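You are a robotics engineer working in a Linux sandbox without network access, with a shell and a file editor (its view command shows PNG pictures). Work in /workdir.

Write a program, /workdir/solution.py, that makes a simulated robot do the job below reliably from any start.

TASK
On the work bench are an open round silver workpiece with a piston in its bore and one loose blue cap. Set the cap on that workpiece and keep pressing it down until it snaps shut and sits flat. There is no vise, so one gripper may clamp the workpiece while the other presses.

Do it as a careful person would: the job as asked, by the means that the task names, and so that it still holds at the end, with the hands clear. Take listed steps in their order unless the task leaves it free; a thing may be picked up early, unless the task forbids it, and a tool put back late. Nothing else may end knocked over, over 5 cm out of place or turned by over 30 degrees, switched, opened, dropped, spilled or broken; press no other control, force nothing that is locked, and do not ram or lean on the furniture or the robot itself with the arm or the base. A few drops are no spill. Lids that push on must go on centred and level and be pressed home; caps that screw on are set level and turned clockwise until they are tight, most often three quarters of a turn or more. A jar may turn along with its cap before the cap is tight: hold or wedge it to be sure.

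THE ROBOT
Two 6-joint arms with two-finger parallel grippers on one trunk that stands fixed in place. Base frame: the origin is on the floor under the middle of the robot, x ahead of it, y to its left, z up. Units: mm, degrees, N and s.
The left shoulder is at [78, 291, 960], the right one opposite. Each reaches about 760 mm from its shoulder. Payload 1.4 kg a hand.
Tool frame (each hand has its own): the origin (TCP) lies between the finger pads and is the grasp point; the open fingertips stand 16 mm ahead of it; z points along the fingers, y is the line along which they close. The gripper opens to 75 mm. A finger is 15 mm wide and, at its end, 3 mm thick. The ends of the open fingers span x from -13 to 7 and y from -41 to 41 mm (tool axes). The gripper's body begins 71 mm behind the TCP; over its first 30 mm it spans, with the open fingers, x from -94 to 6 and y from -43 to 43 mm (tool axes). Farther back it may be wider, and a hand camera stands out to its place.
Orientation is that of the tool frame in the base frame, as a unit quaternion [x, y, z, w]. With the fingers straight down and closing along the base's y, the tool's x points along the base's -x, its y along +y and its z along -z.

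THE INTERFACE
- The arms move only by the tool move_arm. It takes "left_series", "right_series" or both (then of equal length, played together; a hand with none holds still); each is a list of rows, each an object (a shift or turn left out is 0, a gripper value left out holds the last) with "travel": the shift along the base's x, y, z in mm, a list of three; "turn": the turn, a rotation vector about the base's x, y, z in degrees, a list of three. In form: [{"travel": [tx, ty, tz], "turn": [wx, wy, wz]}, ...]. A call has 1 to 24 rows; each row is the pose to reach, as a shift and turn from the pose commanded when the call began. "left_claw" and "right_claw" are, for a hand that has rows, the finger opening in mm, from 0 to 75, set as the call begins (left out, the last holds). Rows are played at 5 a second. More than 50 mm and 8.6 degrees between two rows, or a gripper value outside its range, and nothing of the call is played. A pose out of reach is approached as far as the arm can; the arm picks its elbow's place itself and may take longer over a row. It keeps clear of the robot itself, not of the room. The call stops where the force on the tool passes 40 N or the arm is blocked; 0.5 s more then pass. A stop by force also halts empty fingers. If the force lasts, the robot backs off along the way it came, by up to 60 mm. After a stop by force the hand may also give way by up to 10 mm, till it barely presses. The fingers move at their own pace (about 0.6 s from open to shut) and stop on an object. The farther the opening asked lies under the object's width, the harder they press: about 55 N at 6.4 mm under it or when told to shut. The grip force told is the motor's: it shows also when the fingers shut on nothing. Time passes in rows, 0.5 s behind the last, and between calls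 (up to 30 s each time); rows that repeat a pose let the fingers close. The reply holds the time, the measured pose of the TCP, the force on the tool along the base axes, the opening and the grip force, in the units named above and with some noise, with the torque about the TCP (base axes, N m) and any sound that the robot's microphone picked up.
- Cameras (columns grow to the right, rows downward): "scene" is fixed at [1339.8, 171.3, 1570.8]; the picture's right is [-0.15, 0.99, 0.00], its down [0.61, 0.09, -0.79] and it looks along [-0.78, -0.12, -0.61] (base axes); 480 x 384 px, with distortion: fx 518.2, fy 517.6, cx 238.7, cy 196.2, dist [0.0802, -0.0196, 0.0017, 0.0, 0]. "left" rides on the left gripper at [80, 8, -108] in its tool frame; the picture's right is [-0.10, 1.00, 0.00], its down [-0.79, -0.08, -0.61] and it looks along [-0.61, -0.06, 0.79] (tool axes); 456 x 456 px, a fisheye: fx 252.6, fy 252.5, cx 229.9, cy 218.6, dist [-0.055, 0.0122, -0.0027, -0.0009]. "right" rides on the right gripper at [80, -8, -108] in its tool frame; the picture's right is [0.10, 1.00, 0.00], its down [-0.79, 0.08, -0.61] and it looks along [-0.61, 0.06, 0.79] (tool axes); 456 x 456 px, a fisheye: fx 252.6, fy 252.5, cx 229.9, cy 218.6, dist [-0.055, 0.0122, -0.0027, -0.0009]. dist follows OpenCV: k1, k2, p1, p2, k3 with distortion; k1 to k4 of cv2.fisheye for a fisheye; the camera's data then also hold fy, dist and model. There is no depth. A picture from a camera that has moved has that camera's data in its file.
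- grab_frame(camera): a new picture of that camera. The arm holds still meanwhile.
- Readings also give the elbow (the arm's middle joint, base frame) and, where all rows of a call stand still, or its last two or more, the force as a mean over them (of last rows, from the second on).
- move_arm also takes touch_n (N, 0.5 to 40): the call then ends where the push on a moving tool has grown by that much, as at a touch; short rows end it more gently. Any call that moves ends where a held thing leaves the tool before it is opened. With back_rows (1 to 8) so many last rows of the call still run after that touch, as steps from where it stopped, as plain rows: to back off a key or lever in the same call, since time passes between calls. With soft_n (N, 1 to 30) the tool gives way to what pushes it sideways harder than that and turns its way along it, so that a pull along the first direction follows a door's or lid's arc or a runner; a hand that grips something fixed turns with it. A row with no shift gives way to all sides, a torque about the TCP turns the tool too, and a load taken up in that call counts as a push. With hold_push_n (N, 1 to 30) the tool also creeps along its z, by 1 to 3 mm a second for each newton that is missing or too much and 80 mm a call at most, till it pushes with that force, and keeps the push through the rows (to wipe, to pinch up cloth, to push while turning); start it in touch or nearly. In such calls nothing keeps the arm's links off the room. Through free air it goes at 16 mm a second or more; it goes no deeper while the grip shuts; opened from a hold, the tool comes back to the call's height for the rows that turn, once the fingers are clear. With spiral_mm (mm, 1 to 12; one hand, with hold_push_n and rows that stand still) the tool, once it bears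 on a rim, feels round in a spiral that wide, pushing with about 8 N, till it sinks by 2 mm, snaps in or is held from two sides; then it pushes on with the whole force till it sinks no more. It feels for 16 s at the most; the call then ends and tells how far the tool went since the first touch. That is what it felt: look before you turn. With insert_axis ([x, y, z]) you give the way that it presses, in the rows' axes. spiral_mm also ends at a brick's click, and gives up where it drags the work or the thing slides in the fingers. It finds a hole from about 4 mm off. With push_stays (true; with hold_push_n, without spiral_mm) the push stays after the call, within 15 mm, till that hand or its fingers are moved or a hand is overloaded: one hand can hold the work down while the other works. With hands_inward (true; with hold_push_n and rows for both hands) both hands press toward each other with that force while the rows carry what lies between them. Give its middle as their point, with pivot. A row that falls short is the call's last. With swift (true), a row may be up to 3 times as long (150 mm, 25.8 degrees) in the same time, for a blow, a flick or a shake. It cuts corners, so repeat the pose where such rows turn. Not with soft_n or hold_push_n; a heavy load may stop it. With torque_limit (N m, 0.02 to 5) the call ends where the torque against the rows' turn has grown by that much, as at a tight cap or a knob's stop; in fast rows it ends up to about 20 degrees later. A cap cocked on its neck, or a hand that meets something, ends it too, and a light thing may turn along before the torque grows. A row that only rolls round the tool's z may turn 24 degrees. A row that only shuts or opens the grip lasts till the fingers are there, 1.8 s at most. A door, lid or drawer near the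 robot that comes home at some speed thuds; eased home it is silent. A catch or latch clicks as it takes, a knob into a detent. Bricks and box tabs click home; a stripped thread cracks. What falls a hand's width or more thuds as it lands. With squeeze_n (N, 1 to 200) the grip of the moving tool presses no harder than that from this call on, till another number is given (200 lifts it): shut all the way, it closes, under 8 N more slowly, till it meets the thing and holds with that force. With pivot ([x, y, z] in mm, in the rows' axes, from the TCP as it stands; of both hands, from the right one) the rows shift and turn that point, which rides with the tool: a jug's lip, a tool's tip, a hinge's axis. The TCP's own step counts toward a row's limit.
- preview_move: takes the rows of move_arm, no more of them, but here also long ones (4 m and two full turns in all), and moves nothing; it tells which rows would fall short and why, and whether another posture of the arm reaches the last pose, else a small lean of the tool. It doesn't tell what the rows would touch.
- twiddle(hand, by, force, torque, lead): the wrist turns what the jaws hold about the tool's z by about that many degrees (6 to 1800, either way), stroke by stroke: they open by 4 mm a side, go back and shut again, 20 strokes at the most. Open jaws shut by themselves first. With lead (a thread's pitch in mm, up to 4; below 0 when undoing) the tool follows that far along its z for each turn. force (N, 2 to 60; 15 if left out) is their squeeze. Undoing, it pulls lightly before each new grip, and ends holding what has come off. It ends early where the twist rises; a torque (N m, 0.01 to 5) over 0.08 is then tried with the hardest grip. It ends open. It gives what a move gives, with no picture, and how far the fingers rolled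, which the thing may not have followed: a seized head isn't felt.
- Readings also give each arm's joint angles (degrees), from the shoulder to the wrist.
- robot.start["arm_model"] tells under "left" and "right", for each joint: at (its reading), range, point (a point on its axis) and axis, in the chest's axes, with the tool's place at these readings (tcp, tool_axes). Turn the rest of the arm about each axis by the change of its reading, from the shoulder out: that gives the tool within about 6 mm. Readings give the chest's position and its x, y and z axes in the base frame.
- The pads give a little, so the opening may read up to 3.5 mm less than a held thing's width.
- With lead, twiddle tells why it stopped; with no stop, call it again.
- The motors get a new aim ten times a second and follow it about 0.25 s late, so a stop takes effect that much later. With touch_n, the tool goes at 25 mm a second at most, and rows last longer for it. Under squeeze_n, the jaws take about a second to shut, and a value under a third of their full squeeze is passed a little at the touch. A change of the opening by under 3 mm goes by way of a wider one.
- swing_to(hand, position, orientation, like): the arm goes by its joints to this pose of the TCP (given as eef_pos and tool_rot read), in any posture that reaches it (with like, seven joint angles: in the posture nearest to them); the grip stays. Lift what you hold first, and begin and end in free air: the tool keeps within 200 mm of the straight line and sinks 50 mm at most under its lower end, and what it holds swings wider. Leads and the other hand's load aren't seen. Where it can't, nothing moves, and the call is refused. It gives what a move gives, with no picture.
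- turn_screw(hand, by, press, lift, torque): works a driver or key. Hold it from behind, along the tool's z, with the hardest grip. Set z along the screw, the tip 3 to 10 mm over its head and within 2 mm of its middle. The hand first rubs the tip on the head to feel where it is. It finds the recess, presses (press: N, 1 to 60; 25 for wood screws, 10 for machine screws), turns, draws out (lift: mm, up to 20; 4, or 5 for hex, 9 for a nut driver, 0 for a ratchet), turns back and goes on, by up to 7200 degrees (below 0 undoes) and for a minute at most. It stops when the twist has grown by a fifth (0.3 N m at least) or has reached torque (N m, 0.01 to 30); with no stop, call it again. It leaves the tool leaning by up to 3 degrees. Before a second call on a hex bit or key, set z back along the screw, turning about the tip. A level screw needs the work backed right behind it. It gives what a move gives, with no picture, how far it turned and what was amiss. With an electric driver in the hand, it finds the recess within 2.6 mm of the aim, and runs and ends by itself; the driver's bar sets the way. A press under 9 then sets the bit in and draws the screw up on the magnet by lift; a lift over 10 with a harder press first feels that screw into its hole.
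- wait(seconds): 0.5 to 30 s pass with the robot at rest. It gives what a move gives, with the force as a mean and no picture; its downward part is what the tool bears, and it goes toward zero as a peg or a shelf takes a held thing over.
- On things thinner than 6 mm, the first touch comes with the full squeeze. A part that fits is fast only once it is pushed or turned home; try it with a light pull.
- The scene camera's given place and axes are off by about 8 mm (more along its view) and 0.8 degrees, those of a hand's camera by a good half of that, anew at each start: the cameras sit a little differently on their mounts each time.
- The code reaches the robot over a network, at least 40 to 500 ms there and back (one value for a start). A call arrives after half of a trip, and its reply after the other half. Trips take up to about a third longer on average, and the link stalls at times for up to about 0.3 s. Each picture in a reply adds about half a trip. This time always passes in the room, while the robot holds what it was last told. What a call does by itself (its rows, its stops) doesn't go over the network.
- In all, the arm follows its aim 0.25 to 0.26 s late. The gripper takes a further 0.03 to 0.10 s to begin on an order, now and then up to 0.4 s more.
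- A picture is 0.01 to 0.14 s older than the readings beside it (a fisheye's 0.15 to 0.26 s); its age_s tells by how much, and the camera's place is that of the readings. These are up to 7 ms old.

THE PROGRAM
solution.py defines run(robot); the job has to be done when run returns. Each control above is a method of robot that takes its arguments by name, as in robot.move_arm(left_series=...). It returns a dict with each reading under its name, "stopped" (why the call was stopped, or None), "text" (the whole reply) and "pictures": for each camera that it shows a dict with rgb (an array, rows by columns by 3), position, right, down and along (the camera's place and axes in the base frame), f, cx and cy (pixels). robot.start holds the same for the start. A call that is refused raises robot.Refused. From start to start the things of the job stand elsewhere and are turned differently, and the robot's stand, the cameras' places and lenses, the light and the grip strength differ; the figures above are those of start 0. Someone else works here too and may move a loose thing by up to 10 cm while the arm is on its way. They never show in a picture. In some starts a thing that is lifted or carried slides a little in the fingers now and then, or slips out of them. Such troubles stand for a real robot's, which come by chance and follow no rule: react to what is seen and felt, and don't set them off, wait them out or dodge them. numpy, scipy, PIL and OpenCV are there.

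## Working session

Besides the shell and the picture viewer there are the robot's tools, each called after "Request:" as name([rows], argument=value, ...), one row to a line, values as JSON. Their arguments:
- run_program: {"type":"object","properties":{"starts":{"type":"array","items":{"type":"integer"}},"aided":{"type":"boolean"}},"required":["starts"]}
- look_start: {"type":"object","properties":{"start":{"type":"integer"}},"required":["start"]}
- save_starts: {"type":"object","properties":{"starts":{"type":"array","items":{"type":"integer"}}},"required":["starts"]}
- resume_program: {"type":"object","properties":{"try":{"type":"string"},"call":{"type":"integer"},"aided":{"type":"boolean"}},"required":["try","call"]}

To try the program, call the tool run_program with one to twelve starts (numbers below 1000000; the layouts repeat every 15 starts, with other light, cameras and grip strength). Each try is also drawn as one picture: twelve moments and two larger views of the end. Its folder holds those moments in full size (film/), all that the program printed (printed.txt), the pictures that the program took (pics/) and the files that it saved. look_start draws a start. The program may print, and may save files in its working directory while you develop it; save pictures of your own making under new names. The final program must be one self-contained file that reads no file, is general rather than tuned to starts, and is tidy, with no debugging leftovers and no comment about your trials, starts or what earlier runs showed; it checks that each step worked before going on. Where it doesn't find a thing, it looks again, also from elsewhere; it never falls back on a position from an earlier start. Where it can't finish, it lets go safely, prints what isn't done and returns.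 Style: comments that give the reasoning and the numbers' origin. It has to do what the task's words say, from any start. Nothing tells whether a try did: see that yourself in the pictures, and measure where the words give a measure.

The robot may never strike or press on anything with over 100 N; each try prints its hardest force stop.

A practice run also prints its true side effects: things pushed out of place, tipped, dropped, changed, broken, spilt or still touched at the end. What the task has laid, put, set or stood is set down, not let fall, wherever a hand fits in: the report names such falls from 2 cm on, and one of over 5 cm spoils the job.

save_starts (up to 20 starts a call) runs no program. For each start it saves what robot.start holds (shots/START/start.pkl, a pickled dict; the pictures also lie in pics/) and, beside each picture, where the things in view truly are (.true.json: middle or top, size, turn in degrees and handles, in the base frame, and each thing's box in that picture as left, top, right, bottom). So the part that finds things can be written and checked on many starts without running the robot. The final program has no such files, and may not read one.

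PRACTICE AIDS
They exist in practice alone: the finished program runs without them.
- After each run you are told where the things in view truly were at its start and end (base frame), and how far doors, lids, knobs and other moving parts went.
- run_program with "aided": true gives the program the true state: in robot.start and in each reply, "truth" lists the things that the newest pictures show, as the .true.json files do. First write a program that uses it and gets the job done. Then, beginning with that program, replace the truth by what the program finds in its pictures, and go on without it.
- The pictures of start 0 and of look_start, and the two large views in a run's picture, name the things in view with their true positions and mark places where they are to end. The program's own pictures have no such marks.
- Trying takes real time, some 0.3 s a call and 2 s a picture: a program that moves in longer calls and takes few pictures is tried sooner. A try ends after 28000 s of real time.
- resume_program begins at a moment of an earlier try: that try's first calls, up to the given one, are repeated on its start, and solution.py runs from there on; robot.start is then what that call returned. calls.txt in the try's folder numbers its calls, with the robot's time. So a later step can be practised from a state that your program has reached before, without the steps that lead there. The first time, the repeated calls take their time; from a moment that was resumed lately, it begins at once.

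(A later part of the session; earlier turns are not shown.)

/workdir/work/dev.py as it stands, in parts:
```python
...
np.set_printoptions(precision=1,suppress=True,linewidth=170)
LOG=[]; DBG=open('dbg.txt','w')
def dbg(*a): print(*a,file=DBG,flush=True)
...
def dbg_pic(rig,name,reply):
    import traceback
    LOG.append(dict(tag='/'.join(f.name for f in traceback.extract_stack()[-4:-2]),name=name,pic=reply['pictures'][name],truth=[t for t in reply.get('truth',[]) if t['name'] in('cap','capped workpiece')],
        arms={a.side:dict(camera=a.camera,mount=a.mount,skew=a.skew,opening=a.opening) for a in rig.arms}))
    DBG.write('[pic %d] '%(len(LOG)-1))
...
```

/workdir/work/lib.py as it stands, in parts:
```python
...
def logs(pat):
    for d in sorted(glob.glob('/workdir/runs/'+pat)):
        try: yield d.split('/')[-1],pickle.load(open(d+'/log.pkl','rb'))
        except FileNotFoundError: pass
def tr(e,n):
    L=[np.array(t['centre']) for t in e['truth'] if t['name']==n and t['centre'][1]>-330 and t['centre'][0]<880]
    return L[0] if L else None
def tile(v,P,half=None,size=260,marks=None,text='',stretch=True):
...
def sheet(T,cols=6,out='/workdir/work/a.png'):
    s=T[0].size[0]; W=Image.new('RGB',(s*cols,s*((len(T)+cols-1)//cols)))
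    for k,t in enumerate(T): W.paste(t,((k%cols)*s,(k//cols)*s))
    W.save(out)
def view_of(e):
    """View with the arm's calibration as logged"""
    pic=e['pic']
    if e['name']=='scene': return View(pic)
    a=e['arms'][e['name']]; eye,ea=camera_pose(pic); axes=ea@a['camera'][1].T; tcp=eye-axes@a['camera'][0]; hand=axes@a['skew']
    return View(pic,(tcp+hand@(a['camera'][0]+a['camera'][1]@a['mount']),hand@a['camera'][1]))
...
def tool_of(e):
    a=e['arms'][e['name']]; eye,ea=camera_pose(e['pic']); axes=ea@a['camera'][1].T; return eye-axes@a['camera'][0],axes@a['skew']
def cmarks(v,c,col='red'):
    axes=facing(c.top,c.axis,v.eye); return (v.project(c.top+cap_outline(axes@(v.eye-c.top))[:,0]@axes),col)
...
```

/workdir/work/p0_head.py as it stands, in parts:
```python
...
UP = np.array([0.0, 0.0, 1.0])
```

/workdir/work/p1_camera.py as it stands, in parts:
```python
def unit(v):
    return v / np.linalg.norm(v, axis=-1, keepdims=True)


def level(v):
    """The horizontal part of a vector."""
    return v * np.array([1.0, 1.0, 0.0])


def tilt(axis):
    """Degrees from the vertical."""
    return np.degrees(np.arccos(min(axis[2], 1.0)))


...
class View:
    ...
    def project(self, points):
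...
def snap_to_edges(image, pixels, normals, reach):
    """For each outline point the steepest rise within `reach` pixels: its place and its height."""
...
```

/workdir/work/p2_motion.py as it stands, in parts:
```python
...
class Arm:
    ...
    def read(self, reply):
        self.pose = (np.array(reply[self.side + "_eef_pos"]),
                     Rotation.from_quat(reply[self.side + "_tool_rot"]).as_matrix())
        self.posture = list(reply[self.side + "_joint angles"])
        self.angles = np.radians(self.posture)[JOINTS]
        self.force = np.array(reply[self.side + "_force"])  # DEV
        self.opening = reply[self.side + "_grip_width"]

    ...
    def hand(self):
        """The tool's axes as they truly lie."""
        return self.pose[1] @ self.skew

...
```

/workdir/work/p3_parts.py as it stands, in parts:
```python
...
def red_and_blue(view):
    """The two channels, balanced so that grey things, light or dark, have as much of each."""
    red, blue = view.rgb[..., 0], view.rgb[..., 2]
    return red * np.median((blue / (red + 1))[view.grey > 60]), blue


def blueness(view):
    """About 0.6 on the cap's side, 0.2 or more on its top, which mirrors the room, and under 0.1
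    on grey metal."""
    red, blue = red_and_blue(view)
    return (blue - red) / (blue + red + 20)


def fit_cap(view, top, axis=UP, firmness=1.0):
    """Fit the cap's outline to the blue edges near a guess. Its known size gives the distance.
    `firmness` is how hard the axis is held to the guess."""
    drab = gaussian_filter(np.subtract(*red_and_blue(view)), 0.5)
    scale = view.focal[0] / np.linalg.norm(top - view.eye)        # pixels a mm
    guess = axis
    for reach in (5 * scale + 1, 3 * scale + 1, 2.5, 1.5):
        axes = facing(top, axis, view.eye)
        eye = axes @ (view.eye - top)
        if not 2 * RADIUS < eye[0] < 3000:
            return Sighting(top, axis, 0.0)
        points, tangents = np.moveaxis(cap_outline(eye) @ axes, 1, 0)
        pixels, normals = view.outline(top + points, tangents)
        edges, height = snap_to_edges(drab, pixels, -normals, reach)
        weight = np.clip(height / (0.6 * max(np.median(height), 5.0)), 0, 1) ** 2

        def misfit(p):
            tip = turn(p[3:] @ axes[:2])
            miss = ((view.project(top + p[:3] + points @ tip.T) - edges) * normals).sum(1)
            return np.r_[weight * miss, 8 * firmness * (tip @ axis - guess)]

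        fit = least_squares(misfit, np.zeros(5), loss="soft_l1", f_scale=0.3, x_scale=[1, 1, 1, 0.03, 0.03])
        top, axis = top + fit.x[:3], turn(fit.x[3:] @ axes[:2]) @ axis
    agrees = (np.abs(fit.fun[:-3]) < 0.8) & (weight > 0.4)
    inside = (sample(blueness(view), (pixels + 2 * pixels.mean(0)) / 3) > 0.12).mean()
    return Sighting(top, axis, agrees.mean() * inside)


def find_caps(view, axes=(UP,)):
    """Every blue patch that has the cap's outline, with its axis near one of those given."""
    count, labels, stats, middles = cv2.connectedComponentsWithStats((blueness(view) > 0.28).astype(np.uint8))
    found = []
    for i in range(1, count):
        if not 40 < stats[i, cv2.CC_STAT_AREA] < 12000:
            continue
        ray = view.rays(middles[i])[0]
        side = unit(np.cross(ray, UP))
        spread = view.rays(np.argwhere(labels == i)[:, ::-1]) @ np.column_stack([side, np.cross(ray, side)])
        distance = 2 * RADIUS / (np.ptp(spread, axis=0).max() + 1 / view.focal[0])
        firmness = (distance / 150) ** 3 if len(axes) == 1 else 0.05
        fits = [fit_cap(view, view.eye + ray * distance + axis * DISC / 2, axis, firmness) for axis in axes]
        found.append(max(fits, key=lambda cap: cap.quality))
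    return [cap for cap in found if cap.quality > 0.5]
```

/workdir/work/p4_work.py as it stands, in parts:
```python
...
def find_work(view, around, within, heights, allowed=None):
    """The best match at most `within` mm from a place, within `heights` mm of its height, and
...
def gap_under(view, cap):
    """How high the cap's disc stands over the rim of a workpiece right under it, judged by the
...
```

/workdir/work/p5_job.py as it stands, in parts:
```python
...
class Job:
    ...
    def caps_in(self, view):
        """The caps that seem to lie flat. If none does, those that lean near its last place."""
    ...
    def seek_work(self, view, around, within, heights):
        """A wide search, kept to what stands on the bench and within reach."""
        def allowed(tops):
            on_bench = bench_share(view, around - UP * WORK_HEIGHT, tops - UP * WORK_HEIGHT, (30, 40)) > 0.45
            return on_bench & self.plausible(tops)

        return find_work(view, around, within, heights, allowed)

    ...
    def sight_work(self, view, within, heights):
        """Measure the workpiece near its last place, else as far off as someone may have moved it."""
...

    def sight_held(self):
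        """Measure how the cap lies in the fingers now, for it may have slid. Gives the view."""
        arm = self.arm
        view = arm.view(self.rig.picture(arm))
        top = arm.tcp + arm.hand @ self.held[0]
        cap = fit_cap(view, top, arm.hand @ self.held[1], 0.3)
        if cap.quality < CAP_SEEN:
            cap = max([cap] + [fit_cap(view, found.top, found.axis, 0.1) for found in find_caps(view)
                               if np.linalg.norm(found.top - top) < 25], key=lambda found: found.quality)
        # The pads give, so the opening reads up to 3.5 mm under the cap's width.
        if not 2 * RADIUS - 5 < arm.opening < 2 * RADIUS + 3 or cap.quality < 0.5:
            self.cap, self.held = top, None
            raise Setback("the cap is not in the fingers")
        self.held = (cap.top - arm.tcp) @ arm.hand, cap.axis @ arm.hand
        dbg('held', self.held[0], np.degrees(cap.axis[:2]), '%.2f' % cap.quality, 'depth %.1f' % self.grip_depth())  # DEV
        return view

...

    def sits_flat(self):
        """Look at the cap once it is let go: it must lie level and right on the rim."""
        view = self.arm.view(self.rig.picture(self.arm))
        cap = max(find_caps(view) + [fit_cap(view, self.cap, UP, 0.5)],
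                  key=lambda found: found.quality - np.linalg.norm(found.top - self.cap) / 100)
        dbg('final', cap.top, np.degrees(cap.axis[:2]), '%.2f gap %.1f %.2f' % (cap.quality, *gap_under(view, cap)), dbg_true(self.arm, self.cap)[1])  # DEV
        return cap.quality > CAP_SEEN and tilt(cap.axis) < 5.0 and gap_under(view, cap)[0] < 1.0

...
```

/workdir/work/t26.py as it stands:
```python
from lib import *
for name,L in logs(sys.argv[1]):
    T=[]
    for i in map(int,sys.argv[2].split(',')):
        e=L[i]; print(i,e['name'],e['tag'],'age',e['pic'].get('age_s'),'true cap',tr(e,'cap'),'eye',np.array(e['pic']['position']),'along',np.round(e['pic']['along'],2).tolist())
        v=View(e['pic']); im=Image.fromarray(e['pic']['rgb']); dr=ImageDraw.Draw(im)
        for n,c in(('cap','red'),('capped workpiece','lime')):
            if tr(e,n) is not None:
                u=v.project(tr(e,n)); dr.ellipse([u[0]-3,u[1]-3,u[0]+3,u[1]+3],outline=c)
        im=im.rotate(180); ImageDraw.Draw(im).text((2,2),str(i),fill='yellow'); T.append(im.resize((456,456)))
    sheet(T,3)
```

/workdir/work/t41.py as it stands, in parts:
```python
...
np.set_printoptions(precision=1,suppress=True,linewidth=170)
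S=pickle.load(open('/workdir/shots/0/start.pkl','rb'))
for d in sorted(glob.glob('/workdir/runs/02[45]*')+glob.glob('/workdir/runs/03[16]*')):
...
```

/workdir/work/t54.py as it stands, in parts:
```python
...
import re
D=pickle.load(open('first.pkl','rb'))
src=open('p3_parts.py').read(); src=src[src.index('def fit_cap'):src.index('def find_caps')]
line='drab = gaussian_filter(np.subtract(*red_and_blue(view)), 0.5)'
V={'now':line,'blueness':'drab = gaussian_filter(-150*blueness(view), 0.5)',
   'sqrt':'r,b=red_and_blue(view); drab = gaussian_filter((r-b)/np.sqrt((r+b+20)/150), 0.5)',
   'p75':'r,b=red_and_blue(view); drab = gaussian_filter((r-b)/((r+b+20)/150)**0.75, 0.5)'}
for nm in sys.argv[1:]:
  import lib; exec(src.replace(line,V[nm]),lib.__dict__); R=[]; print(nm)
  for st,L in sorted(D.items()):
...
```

```bash
cd /workdir/work && cat > t56.py <<'E'
from lib import *
import lib
src=open('p3_parts.py').read(); src=src[src.index('def fit_cap'):src.index('def find_caps')]
line='drab = gaussian_filter(np.subtract(*red_and_blue(view)), 0.5)'
V={'now':line,'blueness':'drab = gaussian_filter(-150*blueness(view), 0.5)',
   'p75':'r,b=red_and_blue(view); drab = gaussian_filter((r-b)/((r+b+20)/150)**0.75, 0.5)'}
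F={}
for nm in V:
    g=dict(lib.__dict__); exec(src.replace(line,V[nm]),g); F[nm]=g['fit_cap']
APEX=np.array([6.,0,16]); rows=[]
for pat in sys.argv[1:]:
  for name,L in logs(pat):
    for i,e in enumerate(L):
        if 'sight_held' not in e['tag'] and 'sits_flat' not in e['tag']: continue
        tc=[t for t in e['truth'] if t['name']=='cap' and t['centre'][1]>-330 and t['centre'][0]<880]
        if not tc or tc[0]['tilt']>25: continue
        v=view_of(e); tcp,hand=tool_of(e); final='sits_flat' in e['tag']
        if final: g=max(find_caps(v) or [None],key=lambda c:c and -np.linalg.norm(c.top-tc[0]['centre'])); 
        elif not 35<e['arms'][e['name']]['opening']<43: continue
        guess=g.top if final else tcp+hand@[2.5,0,10]
        r=dict(name=name,i=i,tag=e['tag'].split('/')[0],z=tc[0]['centre'][2],tilt=tc[0]['tilt'],lean=np.degrees(np.arccos(-hand[2,2])))
        for nm,f in F.items():
            c=f(v,guess,UP,0.3); c=f(v,c.top,c.axis,0.3); h=unit(level(hand[:,2])); ap=tcp+hand@APEX
            r[nm]=np.r_[(ap-c.top)@h,(c.top-ap)@c.axis,np.degrees(c.axis@h),c.quality,gap_under(v,c)[0],tilt(c.axis)]
        rows.append(r)
pickle.dump(rows,open('held_%s.pkl'%sys.argv[1][:3],'wb'))
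E
(python3 t56.py '036*' '04[24]*' & python3 t56.py '046*' '049*'; wait); cat > t57.py <<'E'
import pickle,numpy as np
np.set_printoptions(precision=2,suppress=True,linewidth=170)
R=pickle.load(open('held_036.pkl','rb'))+pickle.load(open('held_046.pkl','rb'))
for tag,cond in(('grasp',None),('align',None),('press',813),('run',813)):
  for hi in (0,1):
    S=[r for r in R if r['tag']==tag and (cond is None or r['z']==cond) and (r['lean']>47)==hi]
    if not S: continue
    print(tag,'lean>47' if hi else 'lean<47',len(S))
    for nm in('now','blueness','p75'):
        A=np.array([r[nm] for r in S]); B=A-np.array([r['now'] for r in S])
        print('   %-9s d(past,depth,pitch) med'%nm,np.median(B[:,:3],0),'q',np.percentile(A[:,3],[0,10,50]),('gap %s'%np.percentile(A[:,4],[0,10,50,90,100]) if cond else ''),'tilt err %.1f'%np.abs(A[:,5]-[r['tilt'] for r in S]).mean())
# steadiness within one hold
for nm in('now','blueness','p75'):
    J=[];G=[]
    for a,b in zip(R,R[1:]):
        if a['name']==b['name'] and b['i']==a['i']+1 and b['tag']=='align': (G if a['tag']=='grasp' else J).append(b[nm][:2]-a[nm][:2])
    print(nm,'align->align sd',np.std(J,0),'grasp->align mean',np.mean(G,0),'sd',np.std(G,0))
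E
python3 t57.py
```

```text
grasp lean<47 31
   now       d(past,depth,pitch) med [0. 0. 0.] q [0.63 0.79 0.99]  tilt err 1.0
   blueness  d(past,depth,pitch) med [-0.77 -0.53  0.02] q [0.61 0.64 0.91]  tilt err 1.4
   p75       d(past,depth,pitch) med [-0.56 -0.38  0.02] q [0.62 0.71 0.95]  tilt err 1.3
grasp lean>47 44
   now       d(past,depth,pitch) med [0. 0. 0.] q [0.58 0.7  0.77]  tilt err 1.3
   blueness  d(past,depth,pitch) med [-1.43 -0.36 -0.3 ] q [0.6  0.75 0.86]  tilt err 1.3
   p75       d(past,depth,pitch) med [-0.86 -0.23 -0.23] q [0.68 0.81 0.86]  tilt err 1.1
align lean<47 50
   now       d(past,depth,pitch) med [0. 0. 0.] q [0.85 0.92 0.99]  tilt err 0.5
   blueness  d(past,depth,pitch) med [-1.44 -0.5   0.17] q [0.8  0.85 0.93]  tilt err 0.6
   p75       d(past,depth,pitch) med [-1.12 -0.38  0.17] q [0.83 0.88 0.95]  tilt err 0.5
align lean>47 46
   now       d(past,depth,pitch) med [0. 0. 0.] q [0.63 0.76 0.83]  tilt err 2.3
   blueness  d(past,depth,pitch) med [-1.16 -0.13  0.09] q [0.57 0.67 0.81]  tilt err 1.9
   p75       d(past,depth,pitch) med [-0.73 -0.06  0.01] q [0.66 0.73 0.84]  tilt err 2.1
press lean<47 8
   now       d(past,depth,pitch) med [0. 0. 0.] q [0.88 0.93 0.99] gap [-0.7  -0.28  0.    0.1   0.1 ] tilt err 0.6
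   blueness  d(past,depth,pitch) med [-1.53 -0.53  0.35] q [0.85 0.89 0.94] gap [0.1 0.1 0.3 0.4 0.4] tilt err 0.9
   p75       d(past,depth,pitch) med [-1.1  -0.36  0.28] q [0.83 0.91 0.98] gap [0.1  0.1  0.25 0.33 0.4 ] tilt err 0.8
press lean>47 7
   now       d(past,depth,pitch) med [0. 0. 0.] q [0.69 0.71 0.76] gap [0.2  0.32 0.5  0.84 0.9 ] tilt err 1.5
   blueness  d(past,depth,pitch) med [-1.21 -0.13 -0.01] q [0.62 0.63 0.69] gap [0.3  0.3  0.5  0.74 0.8 ] tilt err 1.4
   p75       d(past,depth,pitch) med [-0.83 -0.08 -0.03] q [0.63 0.66 0.72] gap [0.3 0.3 0.5 0.7 0.7] tilt err 1.4
run lean<47 11
   now       d(past,depth,pitch) med [0. 0. 0.] q [0.89 0.91 0.97] gap [-0.4  0.   0.1  0.1  0.3] tilt err 0.8
   blueness  d(past,depth,pitch) med [-1.15 -0.65  0.53] q [0.95 0.98 0.99] gap [0.3 0.3 0.4 0.7 0.8] tilt err 1.3
   p75       d(past,depth,pitch) med [-0.91 -0.5   0.47] q [0.95 0.96 0.99] gap [0.2 0.2 0.4 0.6 0.7] tilt err 1.2
run lean>47 9
   now       d(past,depth,pitch) med [0. 0. 0.] q [0.74 0.85 0.89] gap [-0.5  -0.42 -0.1   0.02  0.1 ] tilt err 0.9
   blueness  d(past,depth,pitch) med [-1.09 -0.2   0.54] q [0.89 0.96 1.  ] gap [0.   0.16 0.3  0.44 0.6 ] tilt err 0.9
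   p75       d(past,depth,pitch) med [-0.9  -0.03  0.56] q [0.89 0.96 1.  ] gap [0.   0.16 0.3  0.42 0.5 ] tilt err 0.9
now align->align sd [1.9  0.38] grasp->align mean [ 0.99 -0.27] sd [2.4  0.99]
blueness align->align sd [1.03 0.44] grasp->align mean [ 0.79 -0.3 ] sd [2.56 1.37]
p75 align->align sd [0.86 0.47] grasp->align mean [ 0.73 -0.28] sd [2.11 1.15]
```

```bash
cd /workdir/work && python3 t54.py now >/dev/null; python3 - <<'E'
import numpy as np
np.set_printoptions(precision=1,suppress=True)
N=np.load('R_now.npy')
for nm in('blueness','p75','sqrt'):
    B=np.load('R_%s.npy'%nm)
    for lo,hi in((0,17),(17,25),(25,50)):
        k=(N[:,2]<170)&(N[:,6]>lo)&(N[:,6]<=hi)
        d=(B[k,3]-N[k,3])*N[k,2]; print(nm,'elev',lo,hi,k.sum(),'range shift mean %.1f sd %.1f'%(d.mean(),d.std()))
E
```

```text
blueness elev 0 17 27 range shift mean 1.0 sd 0.4
blueness elev 17 25 16 range shift mean 0.9 sd 0.3
blueness elev 25 50 23 range shift mean 0.4 sd 0.5
p75 elev 0 17 27 range shift mean 0.7 sd 0.3
p75 elev 17 25 16 range shift mean 0.7 sd 0.3
p75 elev 25 50 23 range shift mean 0.3 sd 0.4
sqrt elev 0 17 27 range shift mean 0.4 sd 0.2
sqrt elev 17 25 16 range shift mean 0.4 sd 0.2
sqrt elev 25 50 23 range shift mean 0.1 sd 0.3
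```

```bash
cd /workdir/work && cp p3_parts.py p3_old.txt && python3 - <<'E'
s=open('p3_parts.py').read()
s=s.replace('''    drab = gaussian_filter(np.subtract(*red_and_blue(view)), 0.5)
''','''    # Scaled so, the bright top and the dark side stand out about equally from the grey round them.
    red, blue = red_and_blue(view)
    drab = gaussian_filter((red - blue) / ((red + blue + 20) / 150) ** 0.75, 0.5)
''')
s=s.replace('''        edges, height = snap_to_edges(drab, pixels, -normals, reach)
''','''        edges, height = snap_to_edges(drab, pixels, -normals, reach)
        edges -= 0.3 * normals        # the blur lets the brighter bench eat so many pixels of the cap
''')
open('p3_parts.py','w').write(s)
s=open('t56.py').read()
a=s.index("src=open"); b=s.index("APEX=")
s=s[:a]+'''F={}
for nm,f in(('now','p3_old.txt'),('p75','p3_parts.py')):
    src=open(f).read(); g=dict(lib.__dict__); exec(src[src.index('def fit_cap'):src.index('def find_caps')],g); F[nm]=g['fit_cap']
'''+s[b:]
open('t56.py','w').write(s)
E
sed -i "s/'now','blueness','p75'/'now','p75'/g" t57.py; sed -i "s/import lib; exec(src.replace(line,V\[nm\]),lib.__dict__);//" t54.py; sed -i 's/^   R=\[\]; print(nm)/  R=[]; print(nm)/' t54.py
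(python3 t56.py '036*' '04[24]*' & python3 t56.py '046*' '049*'; wait); python3 t57.py; python3 t54.py new
```

```text
grasp lean<47 31
   now       d(past,depth,pitch) med [0. 0. 0.] q [0.63 0.79 0.99]  tilt err 1.0
   p75       d(past,depth,pitch) med [ 0.8   0.14 -0.09] q [0.64 0.7  0.95]  tilt err 1.3
grasp lean>47 44
   now       d(past,depth,pitch) med [0. 0. 0.] q [0.58 0.7  0.77]  tilt err 1.3
   p75       d(past,depth,pitch) med [ 0.71  0.01 -0.51] q [0.66 0.76 0.87]  tilt err 1.0
align lean<47 50
   now       d(past,depth,pitch) med [0. 0. 0.] q [0.85 0.92 0.99]  tilt err 0.5
   p75       d(past,depth,pitch) med [ 0.23  0.08 -0.1 ] q [0.82 0.9  0.94]  tilt err 0.5
align lean>47 46
   now       d(past,depth,pitch) med [0. 0. 0.] q [0.63 0.76 0.83]  tilt err 2.3
   p75       d(past,depth,pitch) med [ 0.7   0.05 -0.27] q [0.72 0.75 0.85]  tilt err 2.0
press lean<47 8
   now       d(past,depth,pitch) med [0. 0. 0.] q [0.88 0.93 0.99] gap [-0.7  -0.28  0.    0.1   0.1 ] tilt err 0.6
   p75       d(past,depth,pitch) med [0.13 0.06 0.05] q [0.85 0.91 0.96] gap [-0.2  -0.2   0.    0.03  0.1 ] tilt err 0.8
press lean>47 7
   now       d(past,depth,pitch) med [0. 0. 0.] q [0.69 0.71 0.76] gap [0.2  0.32 0.5  0.84 0.9 ] tilt err 1.5
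   p75       d(past,depth,pitch) med [ 0.79  0.13 -0.33] q [0.65 0.7  0.76] gap [0.  0.  0.2 0.4 0.4] tilt err 1.0
run lean<47 11
   now       d(past,depth,pitch) med [0. 0. 0.] q [0.89 0.91 0.97] gap [-0.4  0.   0.1  0.1  0.3] tilt err 0.8
   p75       d(past,depth,pitch) med [0.64 0.51 0.3 ] q [0.96 0.97 0.99] gap [-0.2 -0.1  0.1  0.2  0.3] tilt err 1.1
run lean>47 9
   now       d(past,depth,pitch) med [0. 0. 0.] q [0.76 0.85 0.89] gap [-0.5  -0.42 -0.1   0.02  0.1 ] tilt err 0.9
   p75       d(past,depth,pitch) med [0.52 0.43 0.31] q [0.9  0.98 1.  ] gap [-0.3  -0.14  0.    0.12  0.2 ] tilt err 0.8
now align->align sd [1.9  0.38] grasp->align mean [ 0.99 -0.27] sd [2.4  0.99]
p75 align->align sd [0.79 0.54] grasp->align mean [ 0.54 -0.39] sd [1.97 1.23]
new
  100 150 n 52 found 52 ratio [0.98 1.01 1.02 1.07 1.11] q [0.93 1.   1.  ] tilt 1.4 false 0.73
  150 200 n 14 found 14 ratio [0.98 0.99 1.02 1.04 1.06] q [0.98 0.99 1.  ] tilt 1.5 false 0.70
  200 280 n 31 found 31 ratio [1.   1.01 1.02 1.05 1.18] q [0.98 0.98 1.  ] tilt 1.6 false 0.81
  280 380 n 27 found 27 ratio [1.   1.   1.02 1.04 1.08] q [0.98 1.   1.  ] tilt 0.9 false 0.73
  380 440 n 27 found 27 ratio [1.01 1.02 1.04 1.06 1.16] q [0.77 0.94 1.  ] tilt 0.2 false 0.76
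  440 600 n 19 found 17 ratio [1.02 1.02 1.04 1.07 1.12] q [0.9  0.95 1.  ] tilt 0.0 false 0.66
```

```bash
cd /workdir/work && sed -i 's/edges -= 0.3 \* normals        # the blur/edges -= 0.25 * normals       # the blur/' p3_parts.py && cat > t58.py <<'E'
from lib import *
import lib
exec(open('p5_job.py').read(),lib.__dict__); exec(open('dev.py').read().replace("DBG=open('dbg.txt','w')","DBG=open('/dev/null','w')"),lib.__dict__)
D=pickle.load(open('first.pkl','rb')); S=pickle.load(open('/workdir/shots/0/start.pkl','rb'))
class R: start=S
keys=sorted(D)[int(sys.argv[1])::2]
for st in keys:
    L=D[st]; C=[tr(e,'cap') for e in L if tr(e,'cap') is not None][0]+UP*6.5; W=[tr(e,'capped workpiece') for e in L if tr(e,'capped workpiece') is not None][0]+UP*12.5
    job=lib.Job(R)
    for i in (0,1): L[i]['arms'][L[i]['name']]['mount']=L[2]['arms'][L[i]['name']]['mount']
    views=[view_of(e) for e in L[:2]]
    caps=[(f.quality/np.linalg.norm(f.top-v.eye),f.top) for v in views for f in job.caps_in(v)]
    cap=max(caps,key=lambda p:p[0])[1]; out='%3d cap err %3.0f |'%(st,np.linalg.norm(cap-C)); works=[]
    def tell(v,w):
        off=np.linalg.norm(v.project(w.top)-v.project(W))*np.linalg.norm(W-v.eye)/v.focal[0]
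        false=max([f.quality for f in find_work.all if np.linalg.norm(v.project(f.top)-v.project(W))*np.linalg.norm(W-v.eye)/v.focal[0]>45] or [0])
        return ' q %.2f err %3.0f (f %.2f)%s'%(w.quality,np.linalg.norm(level(w.top-W)),false,'X' if off>45 else ' ')
    for v in views:
        w=job.seek_work(v,cap+UP*12,400,40); works.append(w); out+=tell(v,w)
    job.cap=cap; job.work=max(works,key=lambda w:w.quality).top.copy()
    for i in (2,3):
        v=view_of(L[i]); c=max(job.caps_in(v),key=lambda f:f.quality-np.linalg.norm(f.top-job.cap)/500); job.cap=c.top; job.work[2]=c.top[2]+12
        if v.eye[2]-job.work[2]>40:
            close=np.linalg.norm(c.top-v.eye)<200
            w=job.sight_work(v,60,5 if close else 20); out+=' |'+(tell(v,w) if w else ' none'); job.work=w.top if w else job.work
    print(out,flush=True)
E
(python3 t58.py 0 > o1.txt & python3 t58.py 1 > o2.txt; wait); cat o1.txt o2.txt | sort -n
```

```text
  0 cap err  21 | q 0.64 err   3 (f 0.41)  q 0.70 err   6 (f 0.00)  | q 0.65 err  13 (f 0.00) 
  2 cap err  17 | q 0.78 err  18 (f 0.00)  q 0.67 err  55 (f 0.00)  | q 0.72 err  11 (f 0.00)  | q 0.77 err   7 (f 0.00) 
  3 cap err   7 | q 0.74 err   6 (f 0.38)  q 0.66 err   3 (f 0.00)  | q 0.70 err   7 (f 0.00)  | q 0.73 err   4 (f 0.00) 
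  4 cap err  14 | q 0.82 err   9 (f 0.00)  q 0.72 err   7 (f 0.00)  | q 0.74 err   5 (f 0.00)  | q 0.79 err  11 (f 0.00) 
  5 cap err  10 | q 0.74 err  12 (f 0.46)  q 0.64 err  35 (f 0.40)  | q 0.77 err   8 (f 0.00)  | q 0.54 err   4 (f 0.00) 
  6 cap err  29 | q 0.78 err  10 (f 0.00)  q 0.72 err   9 (f 0.00)  | q 0.68 err   1 (f 0.00)  | q 0.60 err   6 (f 0.00) 
  7 cap err  32 | q 0.64 err  25 (f 0.41)  q 0.72 err   8 (f 0.43)  | q 0.62 err  23 (f 0.00)  | q 0.51 err  15 (f 0.00) 
  8 cap err  12 | q 0.75 err   9 (f 0.00)  q 0.74 err   7 (f 0.00)  | q 0.72 err   5 (f 0.00)  | q 0.64 err   1 (f 0.00) 
  9 cap err  15 | q 0.71 err   9 (f 0.00)  q 0.59 err  11 (f 0.00)  | q 0.74 err   2 (f 0.00)  | q 0.76 err   6 (f 0.00) 
 10 cap err  13 | q 0.68 err   9 (f 0.37)  q 0.64 err  37 (f 0.42)  | q 0.75 err   5 (f 0.00)  | q 0.58 err   2 (f 0.00) 
 12 cap err   7 | q 0.74 err   3 (f 0.36)  q 0.74 err  16 (f 0.00)  | q 0.69 err   5 (f 0.00)  | q 0.47 err   4 (f 0.00) 
 13 cap err  29 | q 0.65 err   8 (f 0.36)  q 0.70 err  21 (f 0.41)  | q 0.64 err   4 (f 0.00)  | none
 14 cap err  15 | q 0.35 err 227 (f 0.35)X q 0.65 err  16 (f 0.45)  | q 0.63 err  22 (f 0.00)  | q 0.53 err  25 (f 0.38) 
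 17 cap err  16 | q 0.78 err  25 (f 0.48)  q 0.76 err  26 (f 0.00)  | q 0.67 err  10 (f 0.00)  | q 0.73 err   8 (f 0.00) 
 25 cap err  12 | q 0.64 err   9 (f 0.00)  q 0.65 err  30 (f 0.41)  | q 0.69 err   6 (f 0.39) 
 29 cap err  18 | q 0.60 err  29 (f 0.44)  q 0.68 err  43 (f 0.40)  | q 0.64 err  20 (f 0.00)  | q 0.52 err  25 (f 0.36) 
 40 cap err  10 | q 0.71 err  13 (f 0.38)  q 0.67 err  17 (f 0.40)  | q 0.73 err   4 (f 0.00)  | q 0.62 err   4 (f 0.00) 
 41 cap err  16 | q 0.61 err  26 (f 0.41)  q 0.75 err   4 (f 0.00)  | q 0.60 err  16 (f 0.00)  | none
 45 cap err  13 | q 0.71 err   1 (f 0.36)  q 0.72 err   6 (f 0.00)  | q 0.70 err   4 (f 0.00) 
 46 cap err  11 | q 0.62 err  25 (f 0.34)  q 0.66 err  25 (f 0.38)  | q 0.68 err  14 (f 0.00) 
 48 cap err   2 | q 0.77 err   5 (f 0.44)  q 0.63 err   5 (f 0.44)  | q 0.73 err   6 (f 0.00)  | q 0.81 err   2 (f 0.00) 
 50 cap err   8 | q 0.74 err   9 (f 0.46)  q 0.53 err  37 (f 0.47)  | q 0.72 err   2 (f 0.00)  | q 0.49 err   4 (f 0.00) 
 52 cap err  39 | q 0.64 err  31 (f 0.34)  q 0.62 err  10 (f 0.45)  | q 0.63 err  23 (f 0.00) 
 54 cap err  15 | q 0.74 err  12 (f 0.00)  q 0.58 err   3 (f 0.39)  | q 0.78 err   4 (f 0.00)  | q 0.73 err   5 (f 0.00) 
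 60 cap err  22 | q 0.58 err  26 (f 0.39)  q 0.65 err   7 (f 0.29)  | q 0.60 err   8 (f 0.00) 
 70 cap err  16 | q 0.64 err  13 (f 0.38)  q 0.63 err  17 (f 0.41)  | q 0.70 err   6 (f 0.00) 
 73 cap err  42 | q 0.40 err 263 (f 0.40)X q 0.66 err  32 (f 0.37)  | q 0.54 err   5 (f 0.51)  | none
 75 cap err 230 | q 0.46 err 393 (f 0.46)X q 0.49 err 182 (f 0.49)XTraceback (most recent call last):
  File "/workdir/work/t58.py", line 22, in <module>
    v=view_of(L[i]); c=max(job.caps_in(v),key=lambda f:f.quality-np.linalg.norm(f.top-job.cap)/500); job.cap=c.top; job.work[2]=c.top[2]+12
                       ~~~^^^^^^^^^^^^^^^^^^^^^^^^^^^^^^^^^^^^^^^^^^^^^^^^^^^^^^^^^^^^^^^^^^^^^^^^^
ValueError: max() iterable argument is empty
```

```bash
cd /workdir/work && cat > t59.py <<'E'
from lib import *
D=pickle.load(open('first.pkl','rb')); T=[]
for st in map(int,sys.argv[1:]):
    L=D[st]; C=[tr(e,'cap') for e in L if tr(e,'cap') is not None][0]+UP*6.5
    for i in (0,1,2):
        e=L[i]
        if i<2: e['arms'][e['name']]['mount']=L[2]['arms'][e['name']]['mount']
        v=view_of(e)
        for c in find_caps(v):
            print(st,i,c.top,'err %.0f q %.2f d %.0f'%(np.linalg.norm(c.top-C),c.quality,np.linalg.norm(c.top-v.eye)))
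            if c.quality>0.68: T.append(tile(v,c.top-UP*5,marks=[cmarks(v,c)],text='%d/%d q %.2f'%(st,i,c.quality),half=int(60*252/np.linalg.norm(c.top-v.eye)),stretch=False))
sheet(T,6)
E
python3 t59.py 75 51
```

```text
75 0 [504.6 -13.8 899.5] err 230 q 0.72 d 230
75 0 [722.  -27.4 776.9] err 24 q 1.00 d 419
75 0 [ 602.6 -223.   954.9] err 271 q 0.58 d 193
75 0 [1080.6 -475.   805.5] err 579 q 1.00 d 748
75 0 [1091.2 -420.8  799.2] err 546 q 1.00 d 740
75 0 [520.2 -10.2 998.7] err 277 q 0.60 d 199
75 1 [726.9 -43.6 789.4] err 23 q 1.00 d 458
75 1 [ 941.1 -188.3  825.9] err 282 q 0.62 d 676
75 2 [565.6  55.  794.6] err 168 q 0.66 d 246
75 2 [718.7 -26.2 786.7] err 14 q 1.00 d 293
75 2 [1029.8 -441.9  823. ] err 522 q 0.73 d 633
75 2 [1092.9 -417.5  807.6] err 545 q 1.00 d 679
75 2 [983.   21.3 891.2] err 293 q 0.79 d 518
75 2 [1259.2  110.8  897.2] err 576 q 0.82 d 808
51 0 [ 552.6 -104.8  732.7] err 90 q 0.98 d 325
51 0 [ 923.  -561.1  701.1] err 582 q 1.00 d 696
51 0 [ 941.4 -516.5  681.2] err 560 q 0.92 d 695
51 0 [519.3 -52.4 978. ] err 204 q 0.55 d 152
51 0 [573.3  25.6 966.3] err 202 q 0.53 d 246
51 1 [609.  -87.4 780.4] err 19 q 1.00 d 393
51 1 [ 746.9 -260.6  818.2] err 228 q 0.57 d 565
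51 1 [ 948.9 -563.3  681.7] err 602 q 0.81 d 953
51 1 [ 995.1 -166.1  955.6] err 425 q 0.59 d 642
51 2 [ 547.2 -221.7  873.2] err 173 q 0.64 d 168
51 2 [ 956.8 -481.3  854.5] err 533 q 0.77 d 648
51 2 [667.2 -64.3 826.2] err 66 q 1.00 d 310
```

View /workdir/work/a.png

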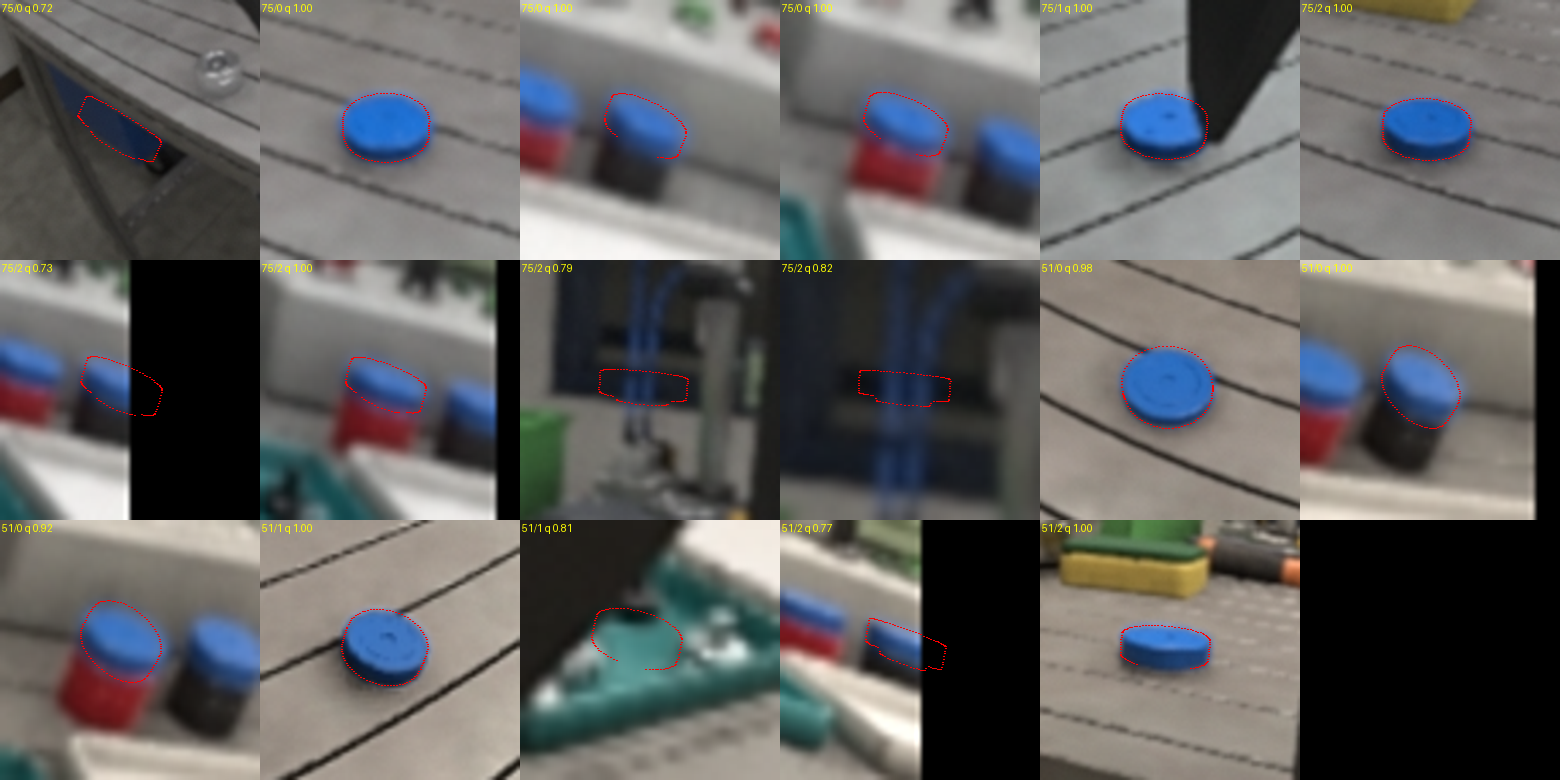

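```bash
cd /workdir/work && head -24 ../runs/036_start51/dbg.txt | cut -c1-165; python3 t26.py 036_start51 0,2,3
```

```text
  t 3.4 r at [ 552.7 -137.4  959.7] err [-0.5 -0.1 -7.7] [-0.5  1.1 -0.2] F [8.1 3.2 1.8] w 75.0 q3 24
  t 3.4 l at [553.1 135.5 957.5] err [-0.6 -1.6 -9.3] [0.8 1.6 0.3] F [ 5.6 -1.5  0. ] w 74.8 q3 18
[pic 0] mount right [3.9 1.9 2.4] 0.82
[pic 1] mount left [3.4 4.2 8. ] 0.87
survey [ 557.7 -101.6  719.4] [(array([512.6,  33.5, 738.4]), 0.79), (array([596.6,  16.3, 726.1]), 0.7)]
  t 11.6 l at [305.5 138.5 960.7] err [ 1.7  2.9 -6.1] [ 0.9  0.8 -0. ] F [-0.6  1.  -2.9] w 74.8 q3 93
  t 14.7 r at [ 498.2 -129.   837.3] err [-3.8 -5.2 -2.1] [-0.1  0.5 -0.4] F [-6.1 -3.4 -0.4] w 65.9 q3 100
[pic 2] !! setback the cap is out of sight
  t 16.5 r at [ 493.  -131.9  833.2] err [-3.1 -2.7 -2.6] [-0.2  0.6 -0.2] F [-3.9 -2.2 -0.7] w 65.9 q3 101
  t 18.1 r at [ 493.1 -131.8  833.3] err [-3.  -2.6 -2.5] [-0.2  0.6 -0.2] F [-4.8 -1.9 -0.6] w 65.9 q3 101
  t 21.6 r at [ 491.3 -132.2  885.4] err [-1.8 -0.4 -7.9] [-0.4  0.8  0. ] F [-0.1  0.  -2.1] w 65.9 q3 94
  t 25.1 r at [ 448.1 -222.   961.5] err [-1.7  0.9 -5.9] [-0.3  0.8  0. ] F [-0.3  1.2 -2.6] w 75.1 q3 89
  t 25.1 l at [461.2  56.5 970.6] err [-2.5  1.1  3.8] [0.2 0.2 0.5] F [-4.2  2.  -2. ] w 74.8 q3 61
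[pic 3] mount right [3.9 1.9 2.2] 1.00
[pic 4] mount left [3.3 4.2 8.2] 0.97
survey [627.4 -70.7 744.5] [(array([564. ,  53.6, 775.3]), 0.63), (array([575.4,  47.5, 787.6]), 0.69)]
  t 32.5 l at [304.8 135.1 963.9] err [ 1.  -0.5 -2.9] [ 0.5  0.1 -0.6] F [ 2.1 -2.6  2. ] w 74.8 q3 93
  t 35.7 r at [567.5 -96.2 869.4] err [-4.3 -3.   4.9] [-0.1  0.7 -0.4] F [-6.4 -2.7  0. ] w 66.2 q3 68
[pic 5] cap [611.  -85.6 776.3] [4.8 0.6] 0.91 skew [0. 0. 0.] TRUE [  -6.1 -137.1  -25. ] tilt 0 W [566.  50.]
work [567.2  49.2 788.8] 0.75 
lean least 25.5 wanted 37.5 to place 37.5
  t 39.6 r at [606.8 -86.1 840. ] err [-1.4  0.6  5. ] [ 0.  -0.1 -0.1] F [-3.1 -0.7  0.5] w 66.2 q3 65
  t 41.1 r at [608.2 -85.2 839. ] err [-0.4  1.7  7.2] [ 0.2 -0.4 -0. ] F [-2.4 -0.9  1.2] w 66.2 q3 65
[pic 6] cap [613.6 -87.4 779.6] [4.9 1. ] 1.00 skew [0. 0. 0.] TRUE [  -5.5 -137.1  -25. ] tilt 0 W [566.  50.]
0 right persist/survey age 0.19 true cap [610. -80. 791.] eye [ 447.2 -180.3 1032.2] along [0.79, 0.32, -0.52]
2 right pick/sight_both age 0.188 true cap [610. -80. 791.] eye [ 384.9 -182.2  887.5] along [0.85, 0.4, -0.35]
3 right recover/survey age 0.197 true cap [610. -80. 791.] eye [ 337.6 -252.2 1032.9] along [0.83, 0.22, -0.52]
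```

View /workdir/work/a.png

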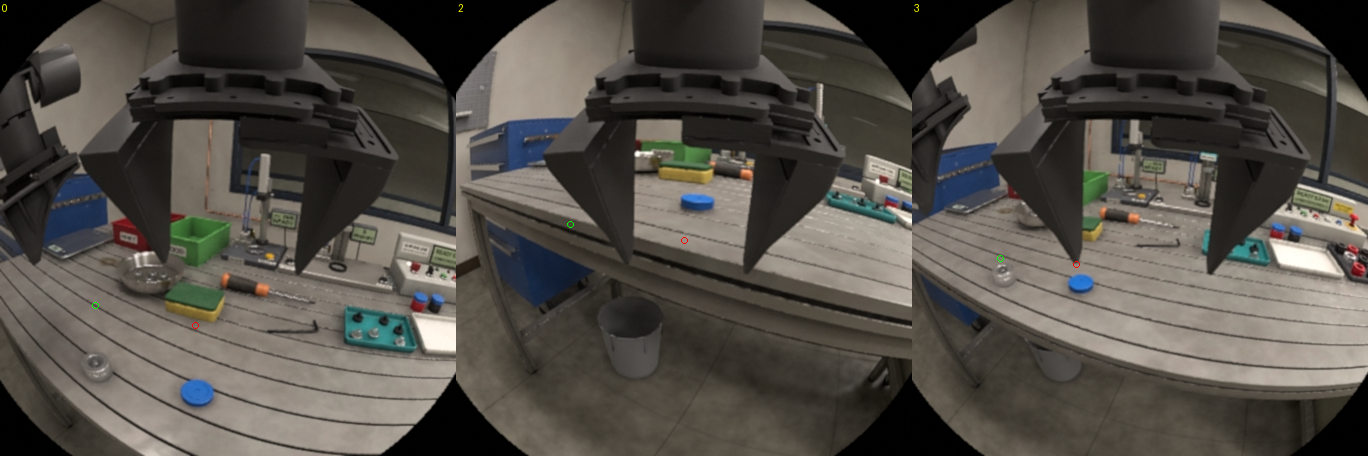

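```bash
cd /workdir/work && grep -n "rest += " ../runs/036_start51/solution.py; head -5 ../runs/036_start51/calls.txt; head -4 ../runs/049_start60/calls.txt; cat > t60.py <<'E'
from lib import *
D=pickle.load(open('first.pkl','rb'))
for st,L in sorted(D.items()):
    C=[tr(e,'cap') for e in L if tr(e,'cap') is not None][0]+UP*6.5; out='%3d'%st
    for i,e in enumerate(L):
        if i<2: e['arms'][e['name']]['mount']=L[2]['arms'][e['name']]['mount']
        e['arms'][e['name']]['skew']=np.eye(3)
        v=view_of(e); caps=[c for c in find_caps(v) if np.linalg.norm(c.top-C)<130 and c.quality>0.85]
        if not caps: out+='  %s    --    '%e['name'][0]; continue
        c=min(caps,key=lambda c:np.linalg.norm(c.top-C)); ray=unit(C-v.eye); side=unit(np.cross(UP,ray)); d=c.top-C
        out+='  %s %4.0f %4.0f '%(e['name'][0],d@np.cross(ray,side),d@side)
    print(out)
E
python3 t60.py
```

```text
357:            rest += 6
1 3.4 s move_arm
2 3.6 s grab_frame
3 4.0 s grab_frame
4 11.6 s move_arm
5 14.7 s move_arm
1 4.6 s move_arm
2 5.0 s grab_frame
3 5.8 s grab_frame
4 13.4 s move_arm
  0  r   -8   -5   l    5   -1   r   -4   -1   r   -2   -1   r   -1   -0 
  2  r   16    6   l   46   17   r   14    3   r   11    3   r   11    3 
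  3  r   -1    1   l   -6   -1   r   -0    3   r    1    2   r    0   -1 
  4  r  -12   -2   l   -2   -5   r   -7   -4   r   -4   -8   r   -5   -7 
  5  r    2    3   l    7  -19   r    1   -3   r    0   -7   r   -1   -4 
  6  r  -28   -1   l  -18   -5   r  -21   -5   r  -16   -7   r  -17   -9 
  7  r   32    3   l   -3   -6   r   28    8   r   20   10   r   22   11 
  8  r    1    3   l   13   -6   r    1    2   r    2   -2   r    2   -5 
  9  r    8    8   l  -20    2   r    7    1   r    6   -4   r    7   -3 
 10  r    4    7   l   13    2   r    4   -0   r    4   -7   r    4   -7 
 12  r   -1   -0   l   12   -1   r    1    0   r    1   -2   r   -0   -3 
 13  r  -23   -7   l  -10  -11   r  -14   -6   r  -14   -7   r  -12   -6 
 14  r   10  -10   l   26   -2   r    9    2   r    7    9   r    8    9 
 17  r   16    3   l   40   15   r   14    3   r   11    3   r   11    4 
 25  r    5    3   l    --      r    6    2   r    6   -5   r    6   -6 
 29  r   10  -14   l   28   -3   r    9    3   r    6   10   r    8    8 
 40  r    2    7   l   15    1   r    3    0   r    5   -7   r    6   -6 
 41  r   12    2   l    --      r   10    5   r   10    4   r   10    2 
 45  r   -6   -3   l    3   -3   r   -1   -0   r    1   -1   r   -0   -1 
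 46  r    2    1   l   13   -0   r    3    1   r    4   -1   r    4   -2 
 48  r   -2   -1   l   -5   -2   r    0    1   r    1    0   r    1    1 
 50  r    2    2   l   10  -17   r    1   -3   r    2   -6   r    1   -2 
 51  r  -89    8   l  -10   -5   r   47   -8   r  -31   -1   l  -12   -4 
 52  r   38    2   l   -7   -6   r   29   10   r   21   11   r   24   12 
 53  r    1   10   l   16   -6   r    1    5   r    2   -3   r    0   -4 
 54  r    7    9   l  -21   -2   r    6    1   r    5   -4   r    5   -3 
 55  r    3    9   l   16    4   r    4    2   r    6   -7   r    7   -6 
 60  r   -9   -3   l    4   -3   r   -4   -0   r   -2   -1   r   -2   -2 
 61  r   -3    1   l    --      r    1    2   r    2    1   r    2    0 
 70  r    4   11   l   16    2   r    5    2   r    5   -6   r    6   -6 
 71  r   10   -0   l  -10    3   r    9    3   r    8    4   r    8    3 
 73  r  -30   -9   l   -9  -11   r  -13   -6   r  -14   -7   r  -13   -7 
 74  r    8   -8   l   23   -1   r    8    3   r    7    9   r    8    9 
 75  r   -9   -3   l    5   -1   r   -5   -0   r   -2    0   r   -1   -0 
```

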